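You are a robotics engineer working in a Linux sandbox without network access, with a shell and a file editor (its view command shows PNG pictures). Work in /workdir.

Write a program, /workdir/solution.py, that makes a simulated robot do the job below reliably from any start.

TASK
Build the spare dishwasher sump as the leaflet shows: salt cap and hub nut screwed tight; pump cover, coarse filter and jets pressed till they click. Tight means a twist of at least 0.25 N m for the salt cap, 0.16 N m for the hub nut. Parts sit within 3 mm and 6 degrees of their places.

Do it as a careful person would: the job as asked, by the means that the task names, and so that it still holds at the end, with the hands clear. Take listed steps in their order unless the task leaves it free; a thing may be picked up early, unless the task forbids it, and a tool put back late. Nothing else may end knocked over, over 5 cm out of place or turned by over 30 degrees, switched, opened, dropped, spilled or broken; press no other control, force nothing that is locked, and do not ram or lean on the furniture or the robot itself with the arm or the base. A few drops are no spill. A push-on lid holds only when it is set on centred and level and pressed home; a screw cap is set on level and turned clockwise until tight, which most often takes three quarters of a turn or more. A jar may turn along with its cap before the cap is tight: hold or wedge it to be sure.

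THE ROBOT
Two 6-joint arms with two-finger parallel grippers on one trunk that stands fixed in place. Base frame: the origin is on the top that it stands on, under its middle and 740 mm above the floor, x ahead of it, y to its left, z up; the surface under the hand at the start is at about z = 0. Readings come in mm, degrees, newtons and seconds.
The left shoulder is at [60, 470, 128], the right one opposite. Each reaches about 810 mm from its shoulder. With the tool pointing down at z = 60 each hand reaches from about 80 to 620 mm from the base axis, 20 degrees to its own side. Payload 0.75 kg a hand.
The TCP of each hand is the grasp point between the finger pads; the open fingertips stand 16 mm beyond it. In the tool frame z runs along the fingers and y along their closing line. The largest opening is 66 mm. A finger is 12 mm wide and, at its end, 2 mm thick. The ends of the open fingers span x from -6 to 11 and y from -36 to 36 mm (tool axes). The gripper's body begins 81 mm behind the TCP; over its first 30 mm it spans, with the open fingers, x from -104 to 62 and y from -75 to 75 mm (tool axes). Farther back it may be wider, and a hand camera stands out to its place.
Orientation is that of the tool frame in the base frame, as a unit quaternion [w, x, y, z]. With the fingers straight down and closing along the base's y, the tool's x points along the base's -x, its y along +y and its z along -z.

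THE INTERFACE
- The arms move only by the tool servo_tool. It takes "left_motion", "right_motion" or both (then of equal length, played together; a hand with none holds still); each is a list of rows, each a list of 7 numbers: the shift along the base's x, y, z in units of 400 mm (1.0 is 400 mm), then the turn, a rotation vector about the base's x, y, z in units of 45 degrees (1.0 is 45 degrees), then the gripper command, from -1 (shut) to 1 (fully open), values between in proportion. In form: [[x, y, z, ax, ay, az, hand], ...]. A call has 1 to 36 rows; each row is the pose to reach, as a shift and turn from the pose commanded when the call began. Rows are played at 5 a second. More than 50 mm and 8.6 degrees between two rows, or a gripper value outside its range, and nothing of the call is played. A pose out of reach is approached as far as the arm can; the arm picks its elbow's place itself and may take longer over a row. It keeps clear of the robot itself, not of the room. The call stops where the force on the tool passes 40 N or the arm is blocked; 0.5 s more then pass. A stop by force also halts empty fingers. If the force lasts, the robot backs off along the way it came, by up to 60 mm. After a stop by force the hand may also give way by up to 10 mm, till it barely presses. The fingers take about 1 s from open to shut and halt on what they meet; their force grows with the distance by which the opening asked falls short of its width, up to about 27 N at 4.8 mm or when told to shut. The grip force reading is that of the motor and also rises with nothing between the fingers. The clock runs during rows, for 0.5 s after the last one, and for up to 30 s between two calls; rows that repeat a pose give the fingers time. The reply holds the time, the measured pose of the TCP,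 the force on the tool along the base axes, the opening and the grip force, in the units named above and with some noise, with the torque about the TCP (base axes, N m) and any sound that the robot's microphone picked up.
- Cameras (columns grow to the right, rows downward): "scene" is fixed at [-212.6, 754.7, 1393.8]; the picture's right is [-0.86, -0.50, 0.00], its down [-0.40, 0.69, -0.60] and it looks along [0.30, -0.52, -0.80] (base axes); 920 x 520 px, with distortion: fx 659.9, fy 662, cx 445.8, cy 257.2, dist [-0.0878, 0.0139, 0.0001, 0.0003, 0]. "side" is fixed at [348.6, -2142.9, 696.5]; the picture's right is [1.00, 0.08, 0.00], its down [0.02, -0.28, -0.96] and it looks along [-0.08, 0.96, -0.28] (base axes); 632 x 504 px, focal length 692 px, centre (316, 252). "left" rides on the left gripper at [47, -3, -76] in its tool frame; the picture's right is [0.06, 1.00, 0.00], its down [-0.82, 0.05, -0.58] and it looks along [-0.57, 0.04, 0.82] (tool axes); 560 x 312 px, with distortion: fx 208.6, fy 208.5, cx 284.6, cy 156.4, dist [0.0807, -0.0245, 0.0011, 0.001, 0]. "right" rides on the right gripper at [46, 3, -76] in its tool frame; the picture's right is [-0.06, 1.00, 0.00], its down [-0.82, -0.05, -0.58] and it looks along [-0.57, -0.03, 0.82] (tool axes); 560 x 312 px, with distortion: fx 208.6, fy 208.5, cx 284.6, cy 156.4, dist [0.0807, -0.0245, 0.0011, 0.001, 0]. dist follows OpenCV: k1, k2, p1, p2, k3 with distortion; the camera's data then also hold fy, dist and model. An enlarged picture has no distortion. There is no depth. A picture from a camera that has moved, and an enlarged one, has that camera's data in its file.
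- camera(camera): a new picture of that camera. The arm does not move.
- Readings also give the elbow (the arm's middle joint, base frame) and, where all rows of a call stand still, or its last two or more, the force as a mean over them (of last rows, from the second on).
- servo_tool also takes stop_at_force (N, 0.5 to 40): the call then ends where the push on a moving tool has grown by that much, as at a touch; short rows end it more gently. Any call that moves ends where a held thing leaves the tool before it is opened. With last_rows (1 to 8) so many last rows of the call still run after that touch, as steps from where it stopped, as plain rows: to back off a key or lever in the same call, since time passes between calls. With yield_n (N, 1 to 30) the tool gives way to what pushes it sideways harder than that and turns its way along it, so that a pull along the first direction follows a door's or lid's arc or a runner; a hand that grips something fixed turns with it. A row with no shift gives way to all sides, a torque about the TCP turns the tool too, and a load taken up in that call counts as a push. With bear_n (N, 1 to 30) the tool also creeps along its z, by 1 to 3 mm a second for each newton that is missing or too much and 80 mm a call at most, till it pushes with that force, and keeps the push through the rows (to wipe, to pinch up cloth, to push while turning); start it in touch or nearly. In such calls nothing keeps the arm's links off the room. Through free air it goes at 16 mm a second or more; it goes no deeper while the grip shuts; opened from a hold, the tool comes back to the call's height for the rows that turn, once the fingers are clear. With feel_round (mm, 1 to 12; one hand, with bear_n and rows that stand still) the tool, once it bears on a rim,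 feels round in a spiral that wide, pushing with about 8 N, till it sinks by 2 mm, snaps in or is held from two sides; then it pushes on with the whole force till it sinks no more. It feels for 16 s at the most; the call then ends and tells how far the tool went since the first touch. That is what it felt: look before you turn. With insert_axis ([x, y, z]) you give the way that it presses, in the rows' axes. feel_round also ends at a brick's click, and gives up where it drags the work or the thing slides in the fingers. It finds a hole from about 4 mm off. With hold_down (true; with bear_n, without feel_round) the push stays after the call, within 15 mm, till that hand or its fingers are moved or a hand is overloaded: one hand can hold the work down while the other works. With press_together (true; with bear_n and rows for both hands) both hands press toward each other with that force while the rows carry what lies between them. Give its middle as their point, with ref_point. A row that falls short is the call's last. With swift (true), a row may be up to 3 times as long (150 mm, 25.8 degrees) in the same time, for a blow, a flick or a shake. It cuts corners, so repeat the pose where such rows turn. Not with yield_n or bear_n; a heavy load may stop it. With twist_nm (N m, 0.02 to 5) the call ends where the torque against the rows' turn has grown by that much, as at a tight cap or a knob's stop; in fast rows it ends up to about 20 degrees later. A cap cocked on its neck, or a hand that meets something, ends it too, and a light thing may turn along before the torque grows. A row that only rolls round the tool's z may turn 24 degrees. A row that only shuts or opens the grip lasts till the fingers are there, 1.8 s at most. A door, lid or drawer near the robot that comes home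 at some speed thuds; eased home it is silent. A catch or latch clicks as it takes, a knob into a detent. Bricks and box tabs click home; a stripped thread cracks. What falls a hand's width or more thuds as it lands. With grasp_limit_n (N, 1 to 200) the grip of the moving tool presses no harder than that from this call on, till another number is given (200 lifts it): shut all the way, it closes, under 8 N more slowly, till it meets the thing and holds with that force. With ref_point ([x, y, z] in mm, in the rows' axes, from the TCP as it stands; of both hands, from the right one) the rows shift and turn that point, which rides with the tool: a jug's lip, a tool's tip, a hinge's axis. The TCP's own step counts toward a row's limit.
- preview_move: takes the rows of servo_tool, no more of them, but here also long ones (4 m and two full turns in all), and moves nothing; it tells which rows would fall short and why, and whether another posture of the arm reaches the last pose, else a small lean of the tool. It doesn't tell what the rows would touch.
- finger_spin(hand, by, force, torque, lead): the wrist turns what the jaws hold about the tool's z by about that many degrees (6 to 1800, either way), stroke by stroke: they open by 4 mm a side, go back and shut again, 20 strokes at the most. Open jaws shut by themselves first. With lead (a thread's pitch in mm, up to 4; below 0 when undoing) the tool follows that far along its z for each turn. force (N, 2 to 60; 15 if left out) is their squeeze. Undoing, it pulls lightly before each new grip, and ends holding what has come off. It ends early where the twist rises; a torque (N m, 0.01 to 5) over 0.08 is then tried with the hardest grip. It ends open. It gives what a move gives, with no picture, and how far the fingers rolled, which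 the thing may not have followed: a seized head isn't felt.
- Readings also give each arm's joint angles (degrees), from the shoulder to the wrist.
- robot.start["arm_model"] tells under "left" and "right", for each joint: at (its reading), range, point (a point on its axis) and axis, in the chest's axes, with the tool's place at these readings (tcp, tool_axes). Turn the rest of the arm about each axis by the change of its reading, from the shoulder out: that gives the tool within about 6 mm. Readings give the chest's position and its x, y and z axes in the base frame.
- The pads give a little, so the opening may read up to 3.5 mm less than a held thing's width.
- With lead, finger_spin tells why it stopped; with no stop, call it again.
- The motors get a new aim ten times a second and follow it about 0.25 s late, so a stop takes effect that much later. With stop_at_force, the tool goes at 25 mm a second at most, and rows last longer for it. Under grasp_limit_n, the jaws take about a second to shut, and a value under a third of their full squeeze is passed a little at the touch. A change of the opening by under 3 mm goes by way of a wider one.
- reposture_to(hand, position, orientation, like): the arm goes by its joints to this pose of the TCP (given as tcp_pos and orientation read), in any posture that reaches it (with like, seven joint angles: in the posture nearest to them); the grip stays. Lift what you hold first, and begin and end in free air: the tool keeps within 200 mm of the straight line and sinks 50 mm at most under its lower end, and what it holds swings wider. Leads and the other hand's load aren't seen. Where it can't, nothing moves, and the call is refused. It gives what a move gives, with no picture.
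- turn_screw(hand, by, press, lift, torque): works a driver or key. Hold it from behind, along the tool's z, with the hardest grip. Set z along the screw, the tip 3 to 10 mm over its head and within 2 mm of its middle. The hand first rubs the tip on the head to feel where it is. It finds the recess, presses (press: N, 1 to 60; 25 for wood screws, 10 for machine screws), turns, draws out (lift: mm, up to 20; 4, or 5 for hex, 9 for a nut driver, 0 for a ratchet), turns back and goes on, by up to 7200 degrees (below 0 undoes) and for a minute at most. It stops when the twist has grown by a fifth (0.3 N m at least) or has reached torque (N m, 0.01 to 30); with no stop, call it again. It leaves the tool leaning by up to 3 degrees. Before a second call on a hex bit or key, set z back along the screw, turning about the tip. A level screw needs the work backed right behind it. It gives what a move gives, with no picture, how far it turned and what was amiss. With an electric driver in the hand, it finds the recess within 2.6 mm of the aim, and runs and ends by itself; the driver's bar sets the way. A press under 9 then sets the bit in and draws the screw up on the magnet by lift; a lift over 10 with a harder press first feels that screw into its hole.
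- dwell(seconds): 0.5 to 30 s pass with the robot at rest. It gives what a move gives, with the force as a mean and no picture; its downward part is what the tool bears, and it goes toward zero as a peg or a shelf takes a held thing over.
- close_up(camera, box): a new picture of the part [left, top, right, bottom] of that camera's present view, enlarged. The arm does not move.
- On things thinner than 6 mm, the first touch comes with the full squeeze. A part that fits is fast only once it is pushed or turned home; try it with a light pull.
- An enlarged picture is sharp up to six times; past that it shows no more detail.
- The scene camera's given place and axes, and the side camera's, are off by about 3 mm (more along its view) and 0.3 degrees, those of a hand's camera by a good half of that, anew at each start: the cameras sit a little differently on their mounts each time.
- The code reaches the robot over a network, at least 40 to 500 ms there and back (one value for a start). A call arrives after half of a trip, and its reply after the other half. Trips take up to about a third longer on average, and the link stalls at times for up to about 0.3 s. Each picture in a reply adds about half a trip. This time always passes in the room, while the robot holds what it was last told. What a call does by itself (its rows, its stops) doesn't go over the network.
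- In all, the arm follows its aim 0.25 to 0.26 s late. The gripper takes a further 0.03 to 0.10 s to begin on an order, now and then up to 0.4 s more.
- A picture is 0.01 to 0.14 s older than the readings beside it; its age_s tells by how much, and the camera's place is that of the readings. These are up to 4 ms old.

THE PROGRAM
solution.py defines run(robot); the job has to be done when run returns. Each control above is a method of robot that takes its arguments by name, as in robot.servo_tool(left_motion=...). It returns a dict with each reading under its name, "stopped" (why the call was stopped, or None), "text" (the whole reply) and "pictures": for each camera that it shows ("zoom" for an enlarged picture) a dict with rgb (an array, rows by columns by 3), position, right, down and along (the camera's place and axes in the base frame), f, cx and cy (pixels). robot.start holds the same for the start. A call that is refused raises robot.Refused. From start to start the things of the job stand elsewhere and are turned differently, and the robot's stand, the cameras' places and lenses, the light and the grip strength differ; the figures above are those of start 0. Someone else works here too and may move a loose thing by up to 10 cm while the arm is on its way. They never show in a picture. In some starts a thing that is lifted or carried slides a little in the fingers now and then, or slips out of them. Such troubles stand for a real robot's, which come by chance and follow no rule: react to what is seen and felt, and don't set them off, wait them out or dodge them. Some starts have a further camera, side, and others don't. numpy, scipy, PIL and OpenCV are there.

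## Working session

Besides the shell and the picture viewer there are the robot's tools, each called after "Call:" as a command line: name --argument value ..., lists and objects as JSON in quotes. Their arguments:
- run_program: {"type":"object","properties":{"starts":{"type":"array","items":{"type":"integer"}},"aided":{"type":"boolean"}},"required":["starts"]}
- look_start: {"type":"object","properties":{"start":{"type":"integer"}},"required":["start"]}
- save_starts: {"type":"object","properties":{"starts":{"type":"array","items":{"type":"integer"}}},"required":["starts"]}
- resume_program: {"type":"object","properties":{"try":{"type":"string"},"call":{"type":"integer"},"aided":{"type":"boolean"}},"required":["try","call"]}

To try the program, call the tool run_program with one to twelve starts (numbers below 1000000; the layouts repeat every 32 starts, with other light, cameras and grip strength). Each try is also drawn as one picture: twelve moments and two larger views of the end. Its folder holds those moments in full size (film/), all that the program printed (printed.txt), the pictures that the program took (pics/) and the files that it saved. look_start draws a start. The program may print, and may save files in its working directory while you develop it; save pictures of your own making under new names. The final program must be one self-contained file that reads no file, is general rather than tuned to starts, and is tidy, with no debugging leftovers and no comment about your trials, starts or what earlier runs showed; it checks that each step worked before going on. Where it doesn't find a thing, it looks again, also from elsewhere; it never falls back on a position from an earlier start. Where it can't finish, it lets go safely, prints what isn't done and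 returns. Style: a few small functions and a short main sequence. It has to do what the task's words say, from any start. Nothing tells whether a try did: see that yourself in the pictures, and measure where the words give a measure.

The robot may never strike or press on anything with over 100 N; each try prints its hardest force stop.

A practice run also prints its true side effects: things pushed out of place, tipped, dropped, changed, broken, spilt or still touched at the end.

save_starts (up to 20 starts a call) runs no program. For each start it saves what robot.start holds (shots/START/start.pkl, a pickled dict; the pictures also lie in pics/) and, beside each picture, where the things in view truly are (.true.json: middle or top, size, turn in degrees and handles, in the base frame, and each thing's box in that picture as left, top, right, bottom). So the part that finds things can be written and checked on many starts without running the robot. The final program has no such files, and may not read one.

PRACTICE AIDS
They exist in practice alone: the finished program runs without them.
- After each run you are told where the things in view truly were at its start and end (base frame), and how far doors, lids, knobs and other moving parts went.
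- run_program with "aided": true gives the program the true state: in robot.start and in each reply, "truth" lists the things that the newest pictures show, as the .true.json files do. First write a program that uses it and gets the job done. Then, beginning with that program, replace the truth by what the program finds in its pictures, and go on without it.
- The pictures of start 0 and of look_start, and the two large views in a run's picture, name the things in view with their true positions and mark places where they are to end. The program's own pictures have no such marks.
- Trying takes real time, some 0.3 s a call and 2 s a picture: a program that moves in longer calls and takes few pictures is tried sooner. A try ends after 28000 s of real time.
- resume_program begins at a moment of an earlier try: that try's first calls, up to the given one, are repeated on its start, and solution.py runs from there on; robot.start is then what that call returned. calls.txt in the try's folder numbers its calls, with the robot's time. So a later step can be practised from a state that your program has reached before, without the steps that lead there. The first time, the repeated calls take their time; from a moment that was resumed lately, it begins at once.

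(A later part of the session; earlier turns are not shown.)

```bash
cd /workdir && cat src/f_hand.py && cat src/y_steps.py
```

```text
# ---------------------------------------------------------------- picking a part up

def box(part, place, margin=8):
    """The corners of a box round the part at that place."""
    low, high = part.shape.low - margin, part.shape.high + margin
    return carry(place, np.array(prism(rectangle(low[0], high[0], low[1], high[1]), 0, high[2] - margin)))


def grasp(part, lean=0):
    """The tool's pose in the frame of the gripped part. A part that is screwed on lies on the tool's axis."""
    _, height, along, turn = part.hold
    return pose(0, along, height + 6, rz=turn) @ pose(ry=180 + lean) @ pose(0 if part.twist else -2.8, 0, -10)


def best_turn(bench, arm, part, place, tool, rise):
    """The cost and the part's pose for the handiest way round that the tool can stand at the part."""
    turned = [place @ pose(rz=yaw) for yaw in range(0, 360, 15 if part.round else 180)]
    costs = [awkwardness(bench, arm, p @ tool, rise, min(part.hold.width + 14, 66), [part]) for p in turned]
    return min(costs), turned[int(np.argmin(costs))]


def seat_cost(bench, arm, part, seat, tool, rise):
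    """The cost of bringing the part to a seat. A part that is screwed on must also be in reach with the tool upright."""
    return max(best_turn(bench, arm, part, seat, way, rise)[0] for way in ([tool, grasp(part)] if part.twist else [tool]))


def plan(bench, part, seat, rise):
    """The cost, the arm and the lean for taking the part to a seat in one go."""
    options = []
    for lean in 0, 12, -12, 24, -24:
        for arm in bench.arms:
            cost = best_turn(bench, arm, part, part.pose, grasp(part, lean), 60)[0] + abs(lean) / (1 if part.twist else 3)
            if cost < np.inf:
                options.append((cost + seat_cost(bench, arm, part, seat, grasp(part, lean), rise), arm, lean))
        if options and min(option[0] for option in options) < 18 + abs(lean):
            break
    return min(options, key=lambda option: option[0], default=(np.inf, None, 0))


def holds(arm, part):
    """Whether the fingers are shut on something as wide as the part."""
    return arm.opening == 0 and abs(arm.gap - part.hold.width + 1.3) < 2.5


def grip_part(arm, part):
    """Shuts the fingers on the part, which then rides on the hand."""
    arm.grip(0, grasp_limit_n=200)
    if not holds(arm, part):
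        raise Trouble(f"the {part.name} is not in the fingers")
    part.put(part.pose, arm)
    part.local[1, 3] -= (part.local @ pose(0, part.hold.along))[1, 3]


def sight(bench, arm, part, least):
    """Measures a standing part from the hand, and returns how far it is from where it was thought to be."""
    view, before = arm.shoot(box(part, part.pose, 16)), part.pose
    shifts = (1, 1, 0.5 if part.fitted else 4) if part.carrier else (4, 4, 0.5)
    place, quality = bench.measure(part, view, before, (*shifts, 0, 0, 0 if part.round else 2))
    say('look%d' % (least * 100), part.name, between(part.pose, place), round(quality, 2))
    if quality > least:
        part.put(place if part.carrier else raised(place, (before - place)[2, 3]), part.carrier)
    elif not part.fitted:
        part.misses.append(before)
        lose(part)
        raise Trouble(f"the {part.name} is not where it was")
    return norm((part.pose - before)[:2, 3])


def pick(bench, arm, part, lean):
    """Comes down on the part and grips it. It is watched all the way, as someone may move it."""
    tool, over = grasp(part, lean), part.shape.high[2] - part.hold.height
    part.put(best_turn(bench, arm, part, part.pose, tool, 60)[1], part.carrier)
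    park(bench, *(other for other in bench.arms if other is not arm))
    arm.failures.append(part.pose @ tool)
    arm.grip(66)
    travel(bench, arm, raised(part.pose @ tool, 55))
    if part.carrier:
        bench.calibrate(arm, arm.shoot(), 1.5)
    sight(bench, arm, part, 0.43)
    arm.grip(part.hold.width + 14)
    arm.go(raised(part.pose @ tool, over + 15))
    if sight(bench, arm, part, 0.36) > 5:
        raise Trouble(f"the {part.name} has moved")
    lower(arm, part.pose @ tool, over - 4)
    if sight(bench, arm, part, 0.33) > 3 or (arm.pose - part.pose @ tool)[2, 3] > 3:
        raise Trouble(f"the fingers did not get round the {part.name}")
    grip_part(arm, part)
    arm.failures.pop()


def lose(part):
    """Forgets the part's place; the search for it will begin there."""
    part.last = part.pose[:3, 3] * [1, 1, 0]
    part.put(None)


def let_go(arm):
    """Eases off without pulling, opens the fingers and draws them up."""
    for _ in range(10):
        if arm.push > 7:
            arm.go(raised(arm.pose, 2))
    arm.grip(arm.gap + 10)
    lift(arm, 50, 10)


def set_down(bench, arm, part):
    """Stands the held part on a free spot of the table, as near as can be to where both hands reach."""
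    def drawback(spot):
        room = min(30, *(clearance(part.shape, spot, other) for other in bench.others(part, *bench.arms)))
        return norm(spot[:3, 3] - RELAY) / 8 - 2 * room

    spots = sorted((pose(x, y) for x in range(115, 400, 20) for y in range(-300, 301, 20)), key=drawback)[:16]
    options = [best_turn(bench, arm, part, spot, inv(part.local), 30) for spot in spots]
    spot = min(options, key=lambda option: option[0] + drawback(option[1]))[1]
    arm.failures.append(spot @ inv(part.local))
    travel(bench, arm, raised(spot @ inv(part.local), 25))
    check_hold(bench, arm, part, arm.shoot(box(part, part.pose)))
    lower(arm, raised(spot @ inv(part.local), -10), 22)
    say('down', part.name, spot[:2, 3], between(spot, part.pose), [round(float(option[0])) for option in options])
    if part.pose[2, 3] > 10:
        raise Trouble(f"the {part.name} does not get down to the table")
    arm.failures.pop()
    part.put(pose(*(part.pose - spot)[:2, 3]) @ spot)
    let_go(arm)


def fetch(bench, step):
    """Returns an arm that holds the part and can take it to its seat. If need be, the other arm passes it on."""
    part = step.part
    for _ in range(3):
        if part.carrier in bench.arms:
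            if seat_cost(bench, part.carrier, part, step.seat, inv(part.local), step.rise) < 200:
                return part.carrier
            set_down(bench, part.carrier, part)
        if part.pose is None:
            find(bench, part)
        for hold in part.holds:
            part.hold = hold
            cost, arm, lean = plan(bench, part, step.seat, step.rise)
            if cost > 80 and (relay := plan(bench, part, pose(*RELAY), 30))[0] + 70 < cost:
                cost, arm, lean = relay
            if cost < 80:
                break
        if cost == np.inf:
            break
        say('PLAN', part.name, round(cost, 1), arm.name, lean)
        pick(bench, arm, part, lean)
        lift(arm, 35)
    raise Trouble(f"no hand can take the {part.name} to its seat")


# ---------------------------------------------------------------- fitting a part

def check_hold(bench, arm, part, view):
    """Measures how the part lies in the fingers, where it may have slid."""
    if not holds(arm, part):
        raise Trouble(f"the {part.name} has slipped out")
    place, quality = bench.measure(part, view, part.pose, (1.5, 0.4, 1, 0.4, 1, 0.4), arm.pose)
    for _ in range(3):
        farther, better = bench.measure(part, view, place, (4, 0.5, 4, 0.5, 6, 1), arm.pose)
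        if better < quality + 0.07:
            break
        place, quality = farther, better
    say('hold', part.name, arm.gap, between(part.local, inv(arm.pose) @ place), round(quality, 2), _)
    part.put(place, arm)


def check_spray_arm(bench, view, turn):
    """Measures the spray arm on its spindle, where it may have turned that far. Returns whether it was seen."""
    place, quality = bench.measure(bench.spray, view, bench.spray.pose, (0.5, 0.5, 0.5, 0.2, 0.2, turn))
    say('spray', between(bench.base.pose, place), round(quality, 2))
    if quality > 0.35:
        bench.spray.put(place, bench.base)
    return quality > 0.35


def find_spray_arm(bench):
    """Finds from the scene camera how far the spray arm has swung round."""
    spray = bench.spray
    park(bench, *bench.arms)
    view = bench.scene.shoot(box(spray, spray.pose, 100))
    fits = [bench.measure(spray, view, spray.pose @ pose(rz=yaw), (4, 4, 0, 0, 0, 4)) for yaw in range(-90, 90, 10)]
    place = max(fits, key=lambda found: found[1])[0]
    say('swung', between(spray.pose, place), [round(float(f[1]), 2) for f in fits])
    spray.put(spray.pose @ pose(rz=between(spray.pose, place)[5]), bench.base)


def look_at_seat(bench, arm, step):
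    """Brings the hand's readings, the base, the spray arm and the held part up to date."""
    part, view = step.part, arm.shoot()
    if not bench.calibrate(arm, view, 1.5) and not bench.calibrate(arm, view, 6):
        find_base(bench)
        raise Trouble("the base was not where it had been")
    if step.carrier is bench.spray:
        check_spray_arm(bench, view, 3)
    view = arm.shoot(np.vstack([box(part, part.pose), box(part, raised(step.seat, step.lead))]))
    if step.carrier is bench.spray:
        check_spray_arm(bench, view, 0.5)
    else:
        bench.calibrate(arm, view, 0.3)
    check_hold(bench, arm, part, view)


def line_up(bench, arm, step):
    """Brings the held part over its seat and lets it down by sight. Returns the tool's pose that it was aimed at."""
    part = step.part
    turn = inv(step.seat) @ best_turn(bench, arm, part, step.seat, inv(part.local), step.rise)[1]
    over = raised(step.seat @ turn @ inv(part.local), step.rise)
    aside = -18 * over[:2, 0] if step.carrier is bench.spray else (0, 0)    # a jet would hide its peg
    travel(bench, arm, pose(*aside) @ over)
    look_at_seat(bench, arm, step)
    if any(aside):
        arm.go(raised(step.seat @ turn @ inv(part.local), step.rise - 3))
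    below = raised(step.seat @ turn @ inv(part.local), -15)
    lower(arm, below, step.lead + 12.5)
    return below


def insert(bench, arm, step):
    """Lets the held part into its seat until it sits, or has clicked.

    A part that lands on the seat's rim is felt in. A wide one would tilt in the fingers then, so it is first aimed anew.
    """
    def entered():
        return (part.pose - step.seat)[2, 3] < step.lead - max(2.5, step.lead / 5)

    def home():
        return "snap" in arm.heard if step.clicks else entered() if part.twist else (part.pose - step.seat)[2, 3] < 2.5

    part, below = step.part, line_up(bench, arm, step)
    for _ in range(2):
        if part.hold.width > 45 and not entered():
            say('REAIM', part.name, between(step.seat, part.pose)[:3], arm.push)
            lift(arm, 45, 10)
            below = line_up(bench, arm, step)
    if not home() and not entered():
        say('RIM', part.name, between(step.seat, part.pose)[:3], arm.push)
        arm.play([arm.joints] * 2, bear_n=8, feel_round=4)
        say('felt', between(step.seat, part.pose)[:3], arm.push)
    if not home() and entered():
        say('HARDER', part.name, between(step.seat, part.pose)[:3], arm.push)
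        lower(arm, below, 99, force=16 if step.clicks else 10)
    say('seated', part.name, between(step.seat, part.pose)[:3], round(arm.push, 1), arm.heard)
    if not home() or not holds(arm, part):
        raise Trouble(f"the {part.name} did not go home")


def roll(arm, angle, shift=(0, 0, 0), rows=1, **options):
    """Turns the tool clockwise about its own axis, in at least that many rows, and shifts it meanwhile."""
    shares = np.linspace(0, 1, max(rows, int(angle / 7) + 1) + 1)[1:]
    arm.play([arm.joints_for(pose(*share * np.array(shift)) @ arm.pose @ pose(rz=share * angle)) for share in shares], **options)
    say('roll', round(angle, 1), round(arm.joints[5], 1), round(arm.twist, 3), arm.force, arm.pose[:3, 3], arm.gap, arm.heard)


def regrip(bench, arm, step):
    """Lets go of a part on its thread, turns the hand back and grips the part again, right on its axis."""
    part = step.part
    part.put(raised(step.seat, (part.pose - step.seat)[2, 3]), bench.base)
    arm.grip(part.hold.width + 12)
    turn = between(part.pose, arm.tool(np.r_[arm.joints[:5], -155]) @ inv(grasp(part)))[5]
    arm.go(part.pose @ pose(rz=turn) @ grasp(part))
    view = arm.shoot()
    bench.calibrate(arm, view, 1.5)
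    place, _ = bench.measure(part, view, part.pose, (0.4, 0.4, 2, 0.3, 0.3, 0))
    part.put(raised(step.seat, max(0, (place - step.seat)[2, 3])) @ pose(rz=turn), bench.base)
    for _ in range(5):
        if norm(between(arm.pose, part.pose @ grasp(part)) * [1, 1, 0.25, 0.5, 0.5, 0.1]) > 0.7:
            arm.go(part.pose @ grasp(part))
    say('regrip', between(part.pose @ grasp(part), arm.pose), 'height', round((place - step.seat)[2, 3], 1))
    grip_part(arm, part)


def screw(bench, arm, step):
    """Turns the part clockwise until it withstands well over its twist.

    The long strokes are made with a light grip, which slips before the thread is harmed, and draw the base back to where
    it stood, as it slides easily. The last degrees are made one by one.
    """
    part, anchor, degrees, twists = step.part, step.seat, 0, []
    for _ in range(70):
        if arm.joints[5] > (160 if degrees else 135) or norm(part.local[:2, 3]) > 2 or norm(part.local[:2, 2]) > 0.05:
            regrip(bench, arm, step)
        if degrees:
            roll(arm, 1, grasp_limit_n=200)
            twists.append(arm.twist - part.twist)
            degrees -= arm.twist < 0.7 * part.twist
            if twists[-1] > 0.4 * part.twist + 0.08 or len(twists) > 15 and np.median(twists[-10:]) > 0.08:
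                return
        else:
            angle, back = min(160, 158 - arm.joints[5]), np.clip((anchor - arm.pose)[:2, 3] / 2, -2, 2)
            roll(arm, angle, (*back, -angle / 144 - (arm.push < 2)), grasp_limit_n=10, twist_nm=0.13)
            degrees = 12 if arm.reply["stopped"] or arm.twist > 0.16 else 0
        if "crack" in arm.heard:
            break
    raise Trouble(f"the {part.name} does not get tight")


def confirm(bench, arm, step):
    """Checks by sight that the part sits in its seat."""
    part, view = step.part, arm.shoot()
    bench.calibrate(arm, view, 1.5)
    if step.carrier is bench.spray:
        check_spray_arm(bench, view, 2)
    view = arm.shoot(box(part, part.pose))
    place, quality = bench.measure(part, view, part.pose, (0.7, 0.7, 3, 2, 2, 0 if part.round else 2))
    miss = between(part.pose, place)
    say('check', part.name, miss, round(quality, 2), arm.heard, 'base', between(np.eye(4), bench.base.pose)[[0, 1, 5]])
    if quality < 0.35 or miss[2] > 3.5 or norm(miss[3:5]) > 6 or "pop" in arm.heard:
        part.put(raised(part.pose, max(0, miss[2])), step.carrier)
        raise Trouble(f"the {part.name} does not sit right")


def straighten(bench, step):
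    """Turns the spray arm back along the base, if it has swung round."""
    def swing():
        return (between(step.seat, spray.pose)[5] + 90) % 180 - 90

    arm, spray = bench.arms[0], step.part
    spray.hold = spray.holds[0]
    for _ in range(3):
        park(bench, bench.arms[1])
        travel(bench, arm, raised(best_turn(bench, arm, spray, spray.pose, grasp(spray), 60)[1] @ grasp(spray), 70))
        view = arm.shoot()
        bench.calibrate(arm, view, 1.5)
        if not check_spray_arm(bench, view, 5):
            raise Trouble("the spray arm is not where it was")
        if abs(swing()) < 2:
            return
        pick(bench, arm, spray, 0)
        try:
            for _ in range(2):
                roll(arm, swing(), rows=15)
        finally:
            spray.put(spray.pose, bench.base)
            let_go(arm)
    raise Trouble("the spray arm does not lie along the base")


# ---------------------------------------------------------------- the job

class Step:
    """A part's seat on its carrier. On its way down the part first meets its guide lead mm above it."""

    def __init__(self, part, carrier, place, lead, clicks=False):
        self.part, self.carrier, self.place, self.lead, self.clicks = part, carrier, pose(*place), lead, clicks
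        self.rise = lead + 22 if any(place[:2]) else 154 - place[2]

    @property
    def seat(self):
        return self.carrier.pose @ self.place


def leaflet(bench):
    """The steps in their order."""
    steps = [Step(bench.named(name)[0], bench.base, *rest) for name, *rest in (
        ("pump impeller", (*PUMP, 10), 18), ("pump cover", (*PUMP, 32), 8, True), ("fine filter", (*FILTER, 10), 30),
        ("flat sieve", (*FILTER, 40), 20), ("coarse filter", (*FILTER, 14), 46, True), ("salt seal", (*NECK, 40), 22),
        ("salt cap", (*NECK, 48), 14), ("thrust ring", (0, 0, 82), 37), ("spray arm", (0, 0, 91), 28),
        ("hub washer", (0, 0, 108), 11), ("hub nut", (0, 0, 118), 14))]
    orange, blue = bench.named("orange jet"), bench.named("blue jet")
    return steps + [Step(jet, bench.spray, (0, y, 16), 8, True) for jet, y in zip([orange[0], *blue, orange[1]], PEGS)]


def prepare(bench):
    """Finds the base and the parts, and the errors of both arms."""
    bench.survey(find_base(bench))
    for arm in reversed(bench.arms):
        tune(bench, arm)
        park(bench, arm)
    for zone in bench.named("zone"):
        zone.put(pose(*np.mean([arm.error[:2] for arm in bench.arms], 0)))
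    for part in bench.things:
        if part.pose is None:
            say('MISSING', part.name)
            with contextlib.suppress(Trouble):
                find(bench, part)


def install(bench, step):
    """Fits one part and checks it."""
    part = step.part
    if part.twist and part.carrier is bench.base:
        arm = bench.arms[0]
        pick(bench, arm, part, 0)
    else:
        arm = fetch(bench, step)
        insert(bench, arm, step)
    try:
        if part.twist:
            screw(bench, arm, step)
    finally:
        part.put(step.seat @ pose(rz=0 if part.round else 180 * round(between(step.seat, part.pose)[5] / 180)), step.carrier)
        let_go(arm)
    confirm(bench, arm, step)
    part.fitted = True


def recover(bench, step, afresh):
    """After a mishap, takes the hands up. A part that is still held is kept, or stood on the table to be gripped afresh.

    One that slipped out right over its seat is first looked for there.
    """
    part = step.part
    for arm in bench.arms:
        if part.carrier is arm and not holds(arm, part):
            over_seat = norm((part.pose - step.seat)[:2, 3]) < 8
            lose(part)
            if over_seat:
                part.put(raised(step.seat, 3), step.carrier)
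        if part.carrier is not arm and arm.opening == 0:
            arm.grip(max(arm.gap, part.hold.width) + 12)
        if arm.pose[2, 3] < 200:
            lift(arm, 45, 10)
        if part.carrier is arm and afresh:
            set_down(bench, arm, part)
    if afresh and bench.spray.fitted:
        find_spray_arm(bench)


def persist(bench, action, step):
    """Does a step, with new attempts after mishaps. If all of them fail, the part is let go."""
    for attempt in range(10):
        try:
            if attempt:
                recover(bench, step, afresh=attempt % 2 == 0)
            return action(bench, step)
        except (Trouble, bench.robot.Refused) as trouble:
            print(f"Trying again: {trouble}.")
            say('TROUBLE', trouble)
    for _ in range(3):
        with contextlib.suppress(Trouble, bench.robot.Refused):
            recover(bench, step, afresh=step.part.carrier in bench.arms)
    raise Trouble(f"the {step.part.name} could not be put in its place")


def withdraw(bench):
    """Takes the hands clear of the work."""
    for arm in 2 * bench.arms:
        with contextlib.suppress(Trouble, bench.robot.Refused):
            park(bench, arm)


def run(robot):
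    """Builds the sump."""
    bench = Bench(robot)
    steps = leaflet(bench)
    try:
        prepare(bench)
        for step in steps:
            persist(bench, install, step)
        persist(bench, straighten, next(step for step in steps if step.part is bench.spray))
    except (Trouble, robot.Refused) as trouble:
        left = [step.part.name for step in steps if not step.part.fitted]
        print(f"Stopped: {trouble}. Not fitted: {', '.join(left) or 'nothing'}.")
        say('GAVE UP', trouble)
    withdraw(bench)
```

```bash
cd /workdir && cat src/d_look.py && cat dev/first.py && ls runs | tail -15 && cat runs/033_start2023/printed.txt && nproc
```

```text
# ---------------------------------------------------------------- finding and measuring things

class Bench:
    """The robot and all that it knows of the things in front of it."""

    def __init__(self, robot):
        self.robot, self.scene = robot, Camera(robot, "scene")
        self.arms = [Arm(robot, "right", (290, -425, 270)), Arm(robot, "left", (305, 615, 255))]
        self.things = kit() + keep_out()
        self.base, self.spray = self.things[:2]

    def named(self, name):
        return [thing for thing in self.things if thing.name == name]

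    def others(self, *without):
        return [other for other in self.things + self.arms if other not in without and other.pose is not None]

    def visible(self, thing, place, view, eye):
        """The edges of the thing, at that place, that nothing hides in a view from the eye."""
        rows = thing.shape.outline((inv(place) @ eye)[:3, 3])
        rows = rows[view.shows(view.project(carry(inv(eye) @ place, rows[:, :3])))]
        for other in self.others(thing, *self.named("zone")):
            frame = inv(other.pose) @ (view.pose @ inv(eye) if other in self.arms else np.eye(4))
            margin = -0.7 if other is thing.carrier else 1.5
            rows = rows[~other.shape.hides(carry(frame @ place, rows[:, :3]), (frame @ eye)[:3, 3], margin)]
        return rows

    def measure(self, thing, view, guess, spread, frame=None):
        """The thing's pose near the guess, and how well it fits.

        The spread is that of shifts and turns in the given frame, or in the thing's own.
        """
        frame = guess if frame is None else frame
        spread, rest = np.diag(spread)[:, np.array(spread) > 0], inv(frame) @ guess
        seen = inv(view.pose) @ frame
        z, _, quality = fit(view, lambda z: self.visible(thing, frame @ pose(*spread @ z) @ rest, view, view.pose),
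                            lambda z: seen @ pose(*spread @ z) @ rest, spread.shape[1])
        return frame @ pose(*spread @ z) @ rest, quality

    def calibrate(self, arm, view, slide=0.0):
        """Corrects the arm's readings by the base in its newest view, and the base's pose if it may have slid that far."""
        def base_at(z):
            return self.base.pose @ pose(*z[:2] * slide, rz=z[2] * slide / 3)

        z = arm.learn(view, lambda error, z: self.visible(self.base, base_at(z), view, arm.eye(error)),
                      lambda error, z: inv(arm.eye(error)) @ base_at(z), 3)
        if z is not None:
            self.base.put(base_at(z))
        return z is not None

    def search(self, thing, view):
        """The places where the view shows things like this one, with their fit. A lost part may also stand on the base."""
        spots = np.mgrid[30:660:3, -520:400:3, 0:1].reshape(3, -1).T.astype(float)
        if self.base.pose is not None and thing is not self.base:
            spots[(abs(carry(inv(self.base.pose), spots)) < self.base.shape.high).all(1), 2] = 40
            spots = spots[spots[:, 2] == 0] if thing.last is None else spots
        places = np.tile(np.eye(4), (len(spots), 1, 1))
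        places[:, :3, 3] = spots
        camera = inv(view.pose)
        middles = view.project(carry(camera, spots))
        places, middles = places[view.shows(middles)], middles[view.shows(middles)]
        if not len(places):
            return []
        table = np.median(view.read(view.rgb, middles), 0)
        places = places[coloured(thing, view, camera @ places, table) > 0.5]
        if not len(places):
            return []
        eye = view.pose[:3, 3] - places[:, :3, 3].mean(0)
        outline, score = thing.shape.outline(eye), view.scorer(1.3 * view.focal[0] / norm(eye) + 0.3)
        core = outline if thing.round else outline[norm(outline[:, :2], axis=1) < 23]
        places = best_places(score, core, camera, places, 300)
        if not thing.round:
            outline = thing.shape.outline(np.array([0, 0, 1e4]))
            turned = (places[:, None] @ np.array([pose(rz=yaw) for yaw in range(0, 360, 3)])).reshape(-1, 4, 4)
            places = best_places(score, outline[::len(outline) // 150 + 1], camera, turned, 300)
        solids = [other for other in self.others(thing, *self.arms)
                  if other.fitted and not (other.carrier and thing is self.base)]
        for other in solids:
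            places = places[other.shape.gap(carry(inv(other.pose), places[:, :3, 3] + [0, 0, 5])) > 0]
        found = []
        for _ in range(3 + len(self.named(thing.name))):
            if len(places):
                place, quality = self.measure(thing, view, places[0], (2.5, 2.5, 0, 0, 0, 0 if thing.round else 2))
                free = all(clearance(thing.shape, place, other) > -4 for other in solids)
                if free and quality > 0.35 and coloured(thing, view, camera @ place, table) > 0.5:
                    found.append((quality - place[2, 3] / 400, place))
                places = places[norm(places[:, :3, 3] - place[:3, 3], axis=1) > 6 + thing.shape.high[0]]
        return sorted(found, key=lambda sighting: -sighting[0])

    def survey(self, views):
        """Notes where the missing parts seem to lie: the clearest sightings first, and one part at each place."""
        kinds = {thing.name: thing for thing in self.things if thing.pose is None}.values()
        sightings = [(quality - 0.15 * sum(norm((place - miss)[:3, 3]) < 8 for miss in thing.misses), place, thing.name)
                     for thing in kinds for view in views for quality, place in self.search(thing, view)]
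        for quality, place, name in sorted(sightings, key=lambda sighting: -sighting[0]):
            for thing in [thing for thing in self.named(name) if thing.pose is None][:1]:
                rivals = [other for other in self.others(*self.arms) if not other.fitted and overlap(thing, place, other)]
                if quality > max([0.42] + [9 if other.name == name else other.sureness + 0.05 for other in rivals]):
                    for other in rivals:
                        other.put(None)
                    thing.put(place)
                    thing.sureness = quality


def clearance(shape, place, other):
    """About how far a shape at that place lies from another thing."""
    relative = inv(other.pose) @ place
    rough = other.shape.gap(carry(relative, (shape.low + shape.high)[None] / 2))[0] - norm(shape.high - shape.low) / 2
    if rough > 28:
        return rough
    return min(other.shape.gap(carry(relative, shape.cloud)).min(), shape.gap(carry(inv(relative), other.shape.cloud)).min())


def overlap(thing, place, other):
    """Whether a thing at that place would stand in another."""
    return (norm((place - other.pose)[:2, 3]) < max(thing.shape.high[0], other.shape.high[0])
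            or clearance(thing.shape, place, other) < -2)


def coloured(thing, view, poses, table):
    """The share of the thing's face, at these poses in the camera's frame, that has its colour."""
    hsv = cv2.cvtColor(view.rgb / np.float32(table + 1), cv2.COLOR_RGB2HSV)
    hsv[..., 0] = (hsv[..., 0] + 60) % 360 - 60
    low, high = np.transpose(thing.colour)
    return view.read(((hsv >= low) & (hsv <= high)).all(2), view.project(carry(poses, thing.face))).mean(-1)


def best_places(score, outline, camera, places, count):
    """So many of the places, those where the outline scores best."""
    scores = [score(outline, camera @ chunk) for chunk in np.array_split(places, len(places) // 1000 + 1)]
    return places[np.argsort(-np.concatenate(scores))[:count]]
import sys; sys.path.insert(0,'/workdir/dev')
from lib import *
import os
rows=[]
for d in sorted(glob.glob('/workdir/shots/*/start.pkl'),key=lambda f:int(f.split('/')[-2])):
    st=pickle.load(open(d,'rb')); b=Bench(type('R',(),dict(start=st))); k=d.split('/')[-2]
    for a in b.arms:
        rows.append((k,a.name,a.pose[:3,3],a.joints.copy(),a.pose[:3,2]))
        legs=[]
        def go(t,step=35,a=a): a.joints=a.joints_for(t); legs.append(t[:3,3].round())
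        a.go=go; p0=a.pose[:3,3].copy(); q0=a.joints.copy()
        try: park(b,a)
        except Trouble as e: print(k,e,p0,q0)
for side in 'right','left':
    P=np.array([r[2] for r in rows if r[1]==side]); Q=np.array([r[3] for r in rows if r[1]==side]); print(side,len(P),P.min(0),P.max(0),Q.min(0),Q.max(0))
    for r in rows:
        if r[1]==side and (r[3][2]<65 or r[2][2]>335): print(r)
032_start2009
032_start2010
032_start2011
033_start2012
033_start2013
033_start2014
033_start2015
033_start2016
033_start2017
033_start2018
033_start2019
033_start2020
033_start2021
033_start2022
033_start2023
Trying again: the left hand was stopped on its way to [134. 113. 335.].
Trying again: the right hand has no free way to [137.  98. 125.].
Trying again: the left hand was stopped on its way to [134.  95. 105.].
Trying again: the coarse filter was not found.
Trying again: the coarse filter was not found.
Trying again: the coarse filter was not found.
Trying again: the coarse filter was not found.
Trying again: the coarse filter was not found.
Trying again: the coarse filter was not found.
Trying again: the coarse filter was not found.
Stopped: the coarse filter could not be put in its place. Not fitted: coarse filter, salt seal, salt cap, thrust ring, spray arm, hub washer, hub nut, orange jet, blue jet, blue jet, blue jet, blue jet, orange jet.
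2
```

```bash
cd /workdir && cat src/b_models.py && cat dev/mock.py && cat dev/lib.py && cat mk.py && cat tests/full.py
```

```text
# ---------------------------------------------------------------- the parts

PUMP, FILTER, NECK = (-46, -75), (-20, 85), (44, -95)      # on the base, from its spindle
MIDDLE = 300, -100, 0                                       # of the table
RELAY = 195, 0, 0                                           # a spot that both hands reach well
PEGS = -120, -85, -50, 50, 85, 120                          # along the spray arm
BLADE = [(11, -135), (17, 0), (11, 135), (-11, 135), (-17, 0), (-11, -135)]

# Colours, relative to the table's: the ranges of hue, saturation and value.
ANY = -99, 999
WHITE, GREY, DARK = (ANY, (0, 0.28), (0.95, 9)), (ANY, (0, 0.35), ANY), (ANY, (0, 0.35), (0, 0.82))
RED, ORANGE, YELLOW = ((-20, 10), (0.25, 1), ANY), ((8, 33), (0.35, 1), ANY), ((32, 60), (0.28, 1), ANY)
GREEN, BLUE = ((115, 175), (0.28, 1), ANY), ((198, 240), (0.35, 1), ANY)


def deck_edges(eye):
    """The base's dark rim, its two wells and its label."""
    outer = border(rectangle(-85, 85, -145, 145), 42, 1, 24)
    foot, top = (border(rectangle(-79, 79, -139, 139), z, -1, 24) for z in (40, 42))
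    far = [np.cross(rows[:, 3:6], eye - rows[:, :3])[:, 2] > 0 for rows in (outer, foot)]
    return np.vstack([outer[far[0]], foot[far[1]], top[~far[1]], circle(*PUMP, 40, 21.5, 1),
                      circle(*FILTER, 40, 26.8, 1), border(rectangle(44, 70, 45, 105), 40, -1, 6)])


class Hold(typing.NamedTuple):
    """A place to grip a part: its width, the fingertips' height, how far along the part it lies, and the jaws' turn."""
    width: float
    height: float
    along: float = 0
    turn: float = 0


class Thing:
    """A part. It lies on the table or rides on a carrier: the base, the spray arm or a hand.

    Its colour shows on the circle face (radius, height). Of its holds, the first is the usual one.
    """

    def __init__(self, name, shape, colour=None, face=(1, 0), *holds, twist=0, place=None):
        self.name, self.shape, self.colour, self.twist = name, shape, colour, twist
        self.holds = [Hold(*hold) for hold in holds]
        self.hold = self.holds[0] if holds else None
        self.face = circle(0, 0, face[1], face[0])[::3, :3]
        self.round = not shape.blocks
        self.carrier, self.local, self.fitted = None, place, not holds
        self.sureness, self.misses, self.last = 0, [], None

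    @property
    def pose(self):
        return self.carrier.pose @ self.local if self.carrier else self.local

    def put(self, place, carrier=None):
        self.carrier, self.local = carrier, inv(carrier.pose) @ place if carrier else place


def kit():
    """The base and its parts, the large ones first."""
    base = Shape((0, 15, 40, 81.8), (0, 7, 40, 118.8), (0, 5, 40, 131.8), (18, 22.3, 40, 61.8, *NECK), edges=deck_edges,
                 blocks=[prism(rectangle(-85, 85, -145, 145), 0, 40)], holes=[(*PUMP, 21.5), (*FILTER, 26.8)])
    spray = Shape((8, 22, 0, 17), *[(0, 4, 14, 24, 0, y) for y in PEGS], blocks=[prism(BLADE, 0, 14)],
                  edges=lambda eye: np.vstack([border(BLADE, z) for z in (0, 14)]))
    cover = Shape((0, 20.5, 0, 8), (0, 25, 8, 11.2), (0, 11, 11, 25.6), (0, 9.2, 11, 27.3))
    jet = Shape((1.4, 8, 0, 16))
    return [
        Thing("base", base, DARK, (11, 70)),
        Thing("spray arm", spray, GREY, (15, 17), (44, 4, 0, 90), (8, 16, 50)),
        Thing("flat sieve", Shape((27, 52, 0, 1.5), (27, 30, 0, 16)), GREY, (42, 1.5), (60, 5)),
        Thing("salt cap", Shape((0, 28, 0, 18.7), (0, 26.4, 0, 20.3)), GREEN, (16, 20), (56, 6), twist=0.25),
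        Thing("salt seal", Shape((22.8, 28, 0, 8)), RED, (25.5, 7), (56, 2)),
        Thing("pump cover", cover, YELLOW, (18, 11), (22, 14)),
        Thing("fine filter", Shape((22.3, 26, 3, 50), (0, 26, 0, 3.6)), WHITE, (24, 49), (52, 36)),
        Thing("coarse filter", Shape((0, 21.5, 0, 46), (16, 26, 46, 49), (16, 20, 49, 64)), DARK, (18, 60), (40, 55)),
        Thing("pump impeller", Shape((3.5, 18, 0, 2), (3.5, 7.5, 0, 28)), WHITE, (5.5, 28), (15, 19)),
        Thing("hub nut", Shape((0, 16, 0, 18.2), (0, 13.9, 0, 20.3)), DARK, (9, 20), (32, 6), twist=0.16),
        Thing("thrust ring", Shape((7.6, 16, 0, 9)), YELLOW, (12, 9), (32, 2)),
        Thing("hub washer", Shape((7.5, 14, 0, 8)), WHITE, (11, 8), (28, 2)),
        *[Thing("blue jet", jet, BLUE, (4.5, 15), (16, 5)) for _ in range(4)],
        *[Thing("orange jet", jet, ORANGE, (4.5, 15), (16, 5)) for _ in range(2)]]


def keep_out():
    """The zones that the hands stay out of: the robot's own stands, the leaflet and the neighbouring kit."""
    leaflet = [(x, y, z) for x, z in ((497, 0), (643, 260), (700, 0)) for y in (-305, 115)]
    zones = [Shape((0, 108, 0, 20, 60, y), (0, 80, 0, 300, 60, y)) for y in (-470, 470)]
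    zones += [Shape((0, 55, 0, 700)), Shape(blocks=[leaflet]), Shape(blocks=[prism(rectangle(200, 285, 268, 340), 0, 105)]),
              Shape(blocks=[prism(rectangle(260, 460, 310, 700), 0, 150)])]
    return [Thing("zone", shape, place=np.eye(4)) for shape in zones]


HAND = Shape(blocks=[prism(rectangle(-20, 20, -80, 80), -105, -76), prism(rectangle(20, 64, -22, 22), -95, -68),
                     prism(rectangle(-116, 40, -26, 26), -145, -95)])


@functools.cache
def fingers(gap):
    """The fingers, that far apart, in the tool frame."""
    blade = (16, -2.2, 8, 2), (-24, -9, 20, 16), (-76, -31, 32, 28)
    slide = (-49, -20, 28, 42), (-76, -31, 32, 46)
    return Shape(blocks=[[(x, side * (gap / 2 + y), z) for z, *xs, thick in sections for x in xs for y in (0, thick)]
                         for side in (-1, 1) for sections in (blade, slide)])


def finger_edges(gap):
    """The fingers' outline as the hand's camera sees it."""
    corners = (13.5, 6.1, -6.1), (8, 0.3, 15.9), (8, 0, 15.9), (-2.2, 0, 15.9), (-9, 0, -24.1)
    return np.vstack([line(*[(x, side * (gap / 2 + y), z) for x, y, z in corners[first:first + 2]], side, count)
                      for side in (-1, 1) for first, count in ((0, 10), (2, 8), (3, 16))])
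"""kinematic mock: catches crashes; pictures are crops of the start pictures"""
import sys,pickle,os,numpy as np,cv2
sys.path.insert(0,'/workdir'); W='/workdir/tmp/mock/'+sys.argv[1]; os.makedirs(W,exist_ok=True); os.chdir(W)
import solution as S
from solution import *
class Robot:
    class Refused(Exception): pass
    def __init__(s,k):
        s.start=pickle.load(open(f'/workdir/shots/{k}/start.pkl','rb')); s.r={k:v for k,v in s.start.items()}; s.a={d:Arm(s,d,(300,0,300)) for d in('left','right')}
    def servo_tool(s,**kw):
        for d,a in s.a.items():
            if d+'_motion' in kw:
                R=np.array(kw[d+'_motion']); assert len(R)<=36; T0=a.linkage.tool(a.joints); last=T0
                for r in R:
                    T=pose(0,0,0,*r[3:6]*45)@T0; T[:3,3]=T0[:3,3]+r[:3]*400; e=between(last,T); assert norm(e[:3])<50 and norm(e[3:])<8.6,e
                    a.joints=a.linkage.solve(T,a.joints); last=T
                q=np.zeros(7); q[a.linkage.used]=a.joints
                s.r.update({'stopped':None,d+'_tcp_pos':T[:3,3],d+'_orientation':np.roll(Rotation.from_matrix(T[:3,:3]).as_quat(),1),d+'_joint angles':q,d+'_finger_gap':33*(R[-1,6]+1) if R[-1,6]>-1 else WIDTH[0]})
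        r=dict(s.r); st=[f.name for f in traceback.extract_stack()]
        if 'insert' in st and 'lower' in st:
            fr=sys._getframe()
            while fr.f_code.co_name!='insert': fr=fr.f_back
            step=fr.f_locals['step']; d=fr.f_locals['arm'].name
            if (step.part.pose-step.seat)[2,3]<(11 if step.part.twist else 3):
                r['heard']='snap'
        if 'roll' in st:
            CNT[0]+=1
            if CNT[0]%9>5: r['right_torque']=[0,0,.3 if CNT[0]%9<8 else .6]
        return r
    def finger_spin(s,**kw): return dict(s.r,text='twist')
    def camera(s,camera):
        p=dict(s.start['pictures'][camera])
        if camera in s.a: a=s.a[camera]; T=a.eye(); p.update(right=T[:3,0],down=T[:3,1],along=T[:3,2],position=T[:3,3])
        return dict(pictures={camera:p},text='')
    def close_up(s,camera,box): return dict(pictures={'zoom':s.camera(camera)['pictures'][camera]},text='')
_l=Arm.learn
Arm.learn=lambda *a:np.zeros(3)
WIDTH=[0]; _g=S.grasp
def g(part,lean=0): WIDTH[0]=part.hold.width-1.5; return _g(part,lean)
S.grasp=g; _m=Bench.measure
Bench.measure=lambda s,t,v,g,*a:(g,.9) if sys._getframe(1).f_code.co_name!='search' else _m(s,t,v,g,*a)
import json,traceback; CNT=[0]
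TR=json.load(open(f'/workdir/shots/{sys.argv[1]}/pics/000_scene.true.json'))['things']
def srch(s,t,v):
    L=[x for x in TR if x['name'].endswith(t.name)] or [dict(centre=c,yaw=0) for c in((409,-398),(274,-352))]
    return [(.9,pose(*x['centre'][:2],0,0,0,x['yaw']+90)) for x in L]
Bench.search=srch
S.DEV['draw']=False; S.coloured=lambda *a:1
S.run(Robot(int(sys.argv[1]))); print(open('say.txt').read()[-2500:])
import sys,glob,pickle,json,time
sys.path.insert(0,'/workdir/dev')
for f in sorted(glob.glob('/workdir/src/[a-y]_*.py')): exec(compile(open(f).read(),f,'exec'))
np.set_printoptions(suppress=True,linewidth=200,precision=2)
def reading_pose(r,side):
    T=pose(*r[side+'_tcp_pos']); T[:3,:3]=Rotation.from_quat(np.roll(r[side+'_orientation'],-1)).as_matrix(); return T
def truth(s): return json.load(open(f'/workdir/shots/{s%32}/pics/000_scene.true.json'))['things']
def base_truth(s):
    t=truth(s)[0]; return pose(*t['centre'][:2],0,0,0,t['yaw']+90)@pose(1,0,0)
def overlay(view,items,k=2,crop=None):
    im=cv2.resize(np.clip(view.rgb[...,::-1],0,255).astype(np.uint8),None,fx=k,fy=k,interpolation=cv2.INTER_CUBIC)
    for o,T in items:
        for p in (view.trace(o,T)[0]+.5+.5j)*k:
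            if abs(p)<1e4: cv2.circle(im,(int(p.real*16),int(p.imag*16)),14,(255,0,255),-1,cv2.LINE_AA,4)
    return im
def sheet(ims,fn,cols=3):
    h,w=max(i.shape[0] for i in ims),max(i.shape[1] for i in ims)
    ims=[cv2.copyMakeBorder(i,0,h-i.shape[0],0,w-i.shape[1],0) for i in ims]; ims+=[ims[0]*0]*(-len(ims)%cols)
    cv2.imwrite(fn,np.vstack([np.hstack(ims[i:i+cols]) for i in range(0,len(ims),cols)]))
class Run:
    """a logged run: pic(n) -> picture dict, bench(n) -> Bench in the state before call n"""
    def __init__(s,prefix):
        s.dir=sorted(glob.glob(f'/workdir/runs/{prefix}*'))[0]; s.D=pickle.load(open(s.dir+'/log.pkl','rb')); s.log={l['n']:l for l in s.D['log']}
        F=sorted((f for f in glob.glob(s.dir+'/pics/*.png') if not f.split('/')[-1].startswith('000_')),key=lambda f:int(f.split('/')[-1].split('_')[0]))
        N=[l['n'] for l in s.D['log'] if l['name'] in('camera','close_up')]
        s.files=dict(zip(N[::-1],F[::-1]))
    def pic(s,n):
        p=json.load(open(s.files[n][:-3]+'json')); p['rgb']=cv2.imread(s.files[n])[...,::-1]; return p
    def bench(s,n):
        st={**s.D['start'],'pictures':{k:{**p,'rgb':np.zeros(p['rgb'],np.uint8)} for k,p in s.D['start']['pictures'].items()}}
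        b=Bench(type('R',(),dict(start=st))); S=s.log[n]['before'] if n in s.log else s.D['end']
        for a,d in zip(b.arms,S['arms']): a.__dict__.update(d)
        for t,(l,c,f) in zip(b.things,S['things']): t.local,t.carrier,t.fitted=l,None if c is None else (b.things+b.arms)[c-len(S['things'])-2 if c>=len(S['things']) else c],f
        return b
    def view(s,n,after=False):
        b=s.bench(n+after); v=View(s.pic(n)); a=next((a for a in b.arms if a.name==s.log[n]['kw']['camera']),None)
        if a: a.joints=a.linkage.solve(v.pose@inv(a.mount),a.joints); v.pose=a.eye()
        return b,a,v
"""mk.py [test.py [run_dir call]] -> solution.py"""
import sys,glob,pickle,base64,zlib
core=''.join(open(f).read() for f in sorted(glob.glob('/workdir/src/[a-z]_*.py')))
if len(sys.argv)>1:
    res=None
    if len(sys.argv)>2:
        D=pickle.load(open(glob.glob(f'/workdir/runs/{sys.argv[2]}*/log.pkl')[0],'rb')); n=int(sys.argv[3])
        st=next((l['before'] for l in D['log'] if l['n']==n+1),D['end'])
        res=base64.b64encode(zlib.compress(pickle.dumps((D['start'],st,n)))).decode()
    core+=open('/workdir/dev/rec.py').read()+f'\nRESUME={res!r}\n'+open(sys.argv[1]).read()
else:
    core=''.join(l for l in core.splitlines(True) if not l.lstrip().startswith('say('))
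compile(core,'solution.py','exec'); open('/workdir/solution.py','w').write(core)
def test(b): build(b)
```

```bash
cd /workdir && ls runs/033_start2023 && sed -n 255,312p runs/033_start2023/calls.txt | cut -c1-260; cat dev/rec.py
```

```text
calls.txt
film
film.png
pics
printed.txt
solution.py
255 479.7 s close_up
256 481.6 s servo_tool
257 483.8 s servo_tool
258 485.6 s servo_tool
259 487.6 s servo_tool
260 490.4 s servo_tool
261 492.1 s servo_tool
262 496.8 s servo_tool
263 498.0 s servo_tool
264 498.2 s close_up
265 504.2 s servo_tool
266 505.4 s servo_tool
267 505.6 s close_up
268 508.9 s servo_tool
269 509.2 s close_up
270 512.5 s servo_tool
271 512.8 s close_up
272 515.7 s servo_tool
273 519.5 s servo_tool
274 521.8 s servo_tool
275 525.2 s servo_tool
276 527.0 s servo_tool
277 528.2 s servo_tool
278 528.5 s close_up
279 530.9 s servo_tool
280 534.3 s servo_tool
281 537.9 s servo_tool
282 539.1 s servo_tool
283 539.3 s close_up
284 544.2 s servo_tool
285 547.3 s servo_tool
286 548.6 s servo_tool
287 548.9 s close_up
288 551.5 s servo_tool
289 554.5 s servo_tool
290 558.4 s servo_tool
291 558.7 s close_up
292 561.2 s servo_tool
293 564.7 s servo_tool
294 568.0 s servo_tool
295 569.2 s servo_tool
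296 569.5 s close_up
297 572.0 s servo_tool
298 575.2 s servo_tool
299 578.6 s servo_tool
300 579.8 s servo_tool
301 580.2 s close_up
302 584.9 s servo_tool
303 587.6 s servo_tool
304 588.8 s servo_tool
305 589.1 s close_up
306 592.3 s servo_tool
307 592.6 s close_up
308 595.4 s servo_tool
309 595.6 s close_up
310 598.8 s servo_tool
311 599.2 s close_up
312 602.2 s servo_tool


# ======== development harness (not part of the final program) ========
import pickle, base64, traceback, time, os, zlib
np.set_printoptions(suppress=True, linewidth=200, precision=2)
LOG=[]; DEV={'n':0,'bench':None,'k':0,'fits':[]}
def state_of(b):
    idx=lambda c: None if c is None else (b.things+b.arms).index(c)
    return dict(arms=[{k:getattr(a,k) for k in('error','doubt','opening','joints','gap','force','heard','twist')}|{'drags':a.drags[-8:]} for a in b.arms],
                things=[(t.local,idx(t.carrier),t.fitted) for t in b.things])
def restore(b,st):
    for a,d in zip(b.arms,st['arms']): a.__dict__.update(d)
    for t,(l,c,f) in zip(b.things,st['things']): t.local,t.carrier,t.fitted=l,None if c is None else (b.things+b.arms)[c],f
class Rec:
    def __init__(s,robot): s.r=robot; s.start=robot.start; s.Refused=robot.Refused
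    def __getattr__(s,name):
        def call(**kw):
            st=state_of(DEV['bench']) if DEV['bench'] else None
            rep=getattr(s.r,name)(**kw); DEV['n']+=1
            LOG.append(dict(t=time.time(),n=DEV['n'],name=name,kw=kw,before=st,stack=[f.name for f in traceback.extract_stack()[-8:-1]],r={k:v for k,v in rep.items() if k!='pictures'}))
            if rep.get('stopped'): say('STOPPED',rep['stopped'])
            return rep
        return call
TXT=[]
def say(*a): TXT.append('[%d] '%DEV['n']+' '.join(str(x) for x in a))
_fit=fit
def fit(view,outline_at,place,size):
    z,r,q=_fit(view,outline_at,place,size); who=traceback.extract_stack()[-3].name
    if who!='search':
        o=outline_at(z); DEV['k']+=1
        DEV['fits'].append(dict(n=DEV['n'],who=who,q=q,z=z,T=place(z),T0=place(0*z),count=len(o),cam=view.pose))
        if DEV.get('draw',True):
            im=cv2.resize(np.clip(view.rgb[...,::-1],0,255).astype(np.uint8),None,fx=1.5,fy=1.5,interpolation=cv2.INTER_CUBIC)
            if len(o):
                for p in (view.trace(o,place(z))[0]+.5+.5j)*1.5:
                    if abs(p)<1e4: cv2.circle(im,(int(p.real*16),int(p.imag*16)),14,(255,0,255),-1,cv2.LINE_AA,4)
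            cv2.putText(im,'%d %s q%.2f n%d'%(DEV['n'],who,q,len(o)),(5,20),0,.7,(0,255,255),2)
            cv2.imwrite('fit_%04d_%03d.jpg'%(DEV['n'],DEV['k']),im)
    return z,r,q
_run,_prepare,_persist,_Bench=run,prepare,persist,Bench
def prepare(b):
    if not b.arms[0].error.any(): _prepare(b)
def persist(b,action,step):
    if action is not install or not step.part.fitted: _persist(b,action,step)
def build(b):
    global Bench
    Bench=lambda r:b
    try: _run(b.robot)
    finally: Bench=_Bench
def run(robot):
    rec=Rec(robot); t0=time.process_time()
    if RESUME:
        start,st,DEV['n']=pickle.loads(zlib.decompress(base64.b64decode(RESUME)))
        for p in start['pictures'].values(): p['rgb']=np.zeros(p['rgb'],np.uint8)
        rec.start=start
    b=DEV['bench']=Bench(rec)
    if RESUME: restore(b,st)
    try: test(b)
    except Exception: e=traceback.format_exc(); say(e); print(e[-200:])
    st0={k:v for k,v in rec.start.items() if k!='pictures'}; st0['pictures']={k:{**p,'rgb':p['rgb'].shape} for k,p in rec.start['pictures'].items()}
    pickle.dump(dict(start=st0,log=LOG,fits=DEV['fits'],end=state_of(b),n=DEV['n']),open('log.pkl','wb')); open('say.txt','w').write('\n'.join(TXT)+'\n')
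    print('calls',DEV['n'],'cpu %.0f'%(time.process_time()-t0))
```

```bash
cd /workdir && python3 mk.py tests/full.py
```

```text
(no output)
```

Call:
run_program --starts '[2023]'

```text
start 2023: the program ran to its end; ended at 1767 s after 1000 calls; force stops 0; side effects: none; picture: runs/035_start2023/film.png
truly, at the start (base frame, mm): sump base middle [368.0, -94.0, 66.0], turned -86.0 degrees; pump impeller middle [222.0, -276.0, 14.0], turned -67.0 degrees; fine filter middle [227.0, 117.0, 25.0], turned -95.0 degrees; flat sieve middle [382.0, 196.0, 8.0], turned -76.0 degrees; salt seal middle [445.0, -290.0, 4.0], turned -90.0 degrees; thrust ring middle [286.0, -293.0, 5.0], turned -86.0 degrees; spray arm middle [163.0, -92.0, 12.0], turned -87.0 degrees; hub washer middle [375.0, -289.0, 4.0], turned -83.0 degrees; pump cover middle [86.0, -315.0, 14.0], turned -128.0 degrees; coarse filter middle [125.0, 110.0, 32.0], turned -108.0 degrees; salt cap middle [558.0, -371.0, 10.0], turned -90.0 degrees; hub nut middle [360.0, 91.0, 10.0], turned -102.0 degrees; blue jet middle [331.0, -295.0, 8.0], turned -72.0 degrees; blue jet middle [156.0, -372.0, 8.0], turned -81.0 degrees; blue jet middle [204.0, -330.0, 8.0], turned -99.0 degrees; blue jet middle [308.0, -423.0, 8.0], turned -68.0 degrees
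truly, at the end (base frame, mm): sump base middle [363.0, -100.0, 66.0], turned -87.0 degrees; pump impeller middle [322.0, -177.0, 24.0], turned -93.0 degrees; fine filter middle [340.0, -16.0, 35.0], turned 58.0 degrees; flat sieve middle [339.0, -16.0, 48.0], turned 135.0 degrees; salt seal middle [413.0, -193.0, 44.0], turned -28.0 degrees; thrust ring middle [364.0, -100.0, 87.0], turned -83.0 degrees; spray arm middle [365.0, -100.0, 103.0], turned -87.0 degrees; hub washer middle [365.0, -100.0, 113.0], turned -96.0 degrees; pump cover middle [322.0, -177.0, 47.0], turned -155.0 degrees; coarse filter middle [340.0, -16.0, 46.0], turned 164.0 degrees; salt cap middle [413.0, -193.0, 58.0], turned 27.0 degrees; hub nut middle [365.0, -100.0, 128.0], turned -83.0 degrees; blue jet middle [361.0, -15.0, 115.0], turned 133.0 degrees; blue jet middle [368.0, -150.0, 115.0], turned -32.0 degrees; blue jet middle [370.0, -185.0, 115.0], turned -66.0 degrees; blue jet middle [362.0, -50.0, 115.0], turned -15.0 degrees
Trying again: the left hand was stopped on its way to [132. 120. 335.].
Trying again: the right hand has no free way to [137.  98. 125.].
Trying again: the right hand was stopped on its way to [ 172. -104.  188.].
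calls 1000 cpu 279
```

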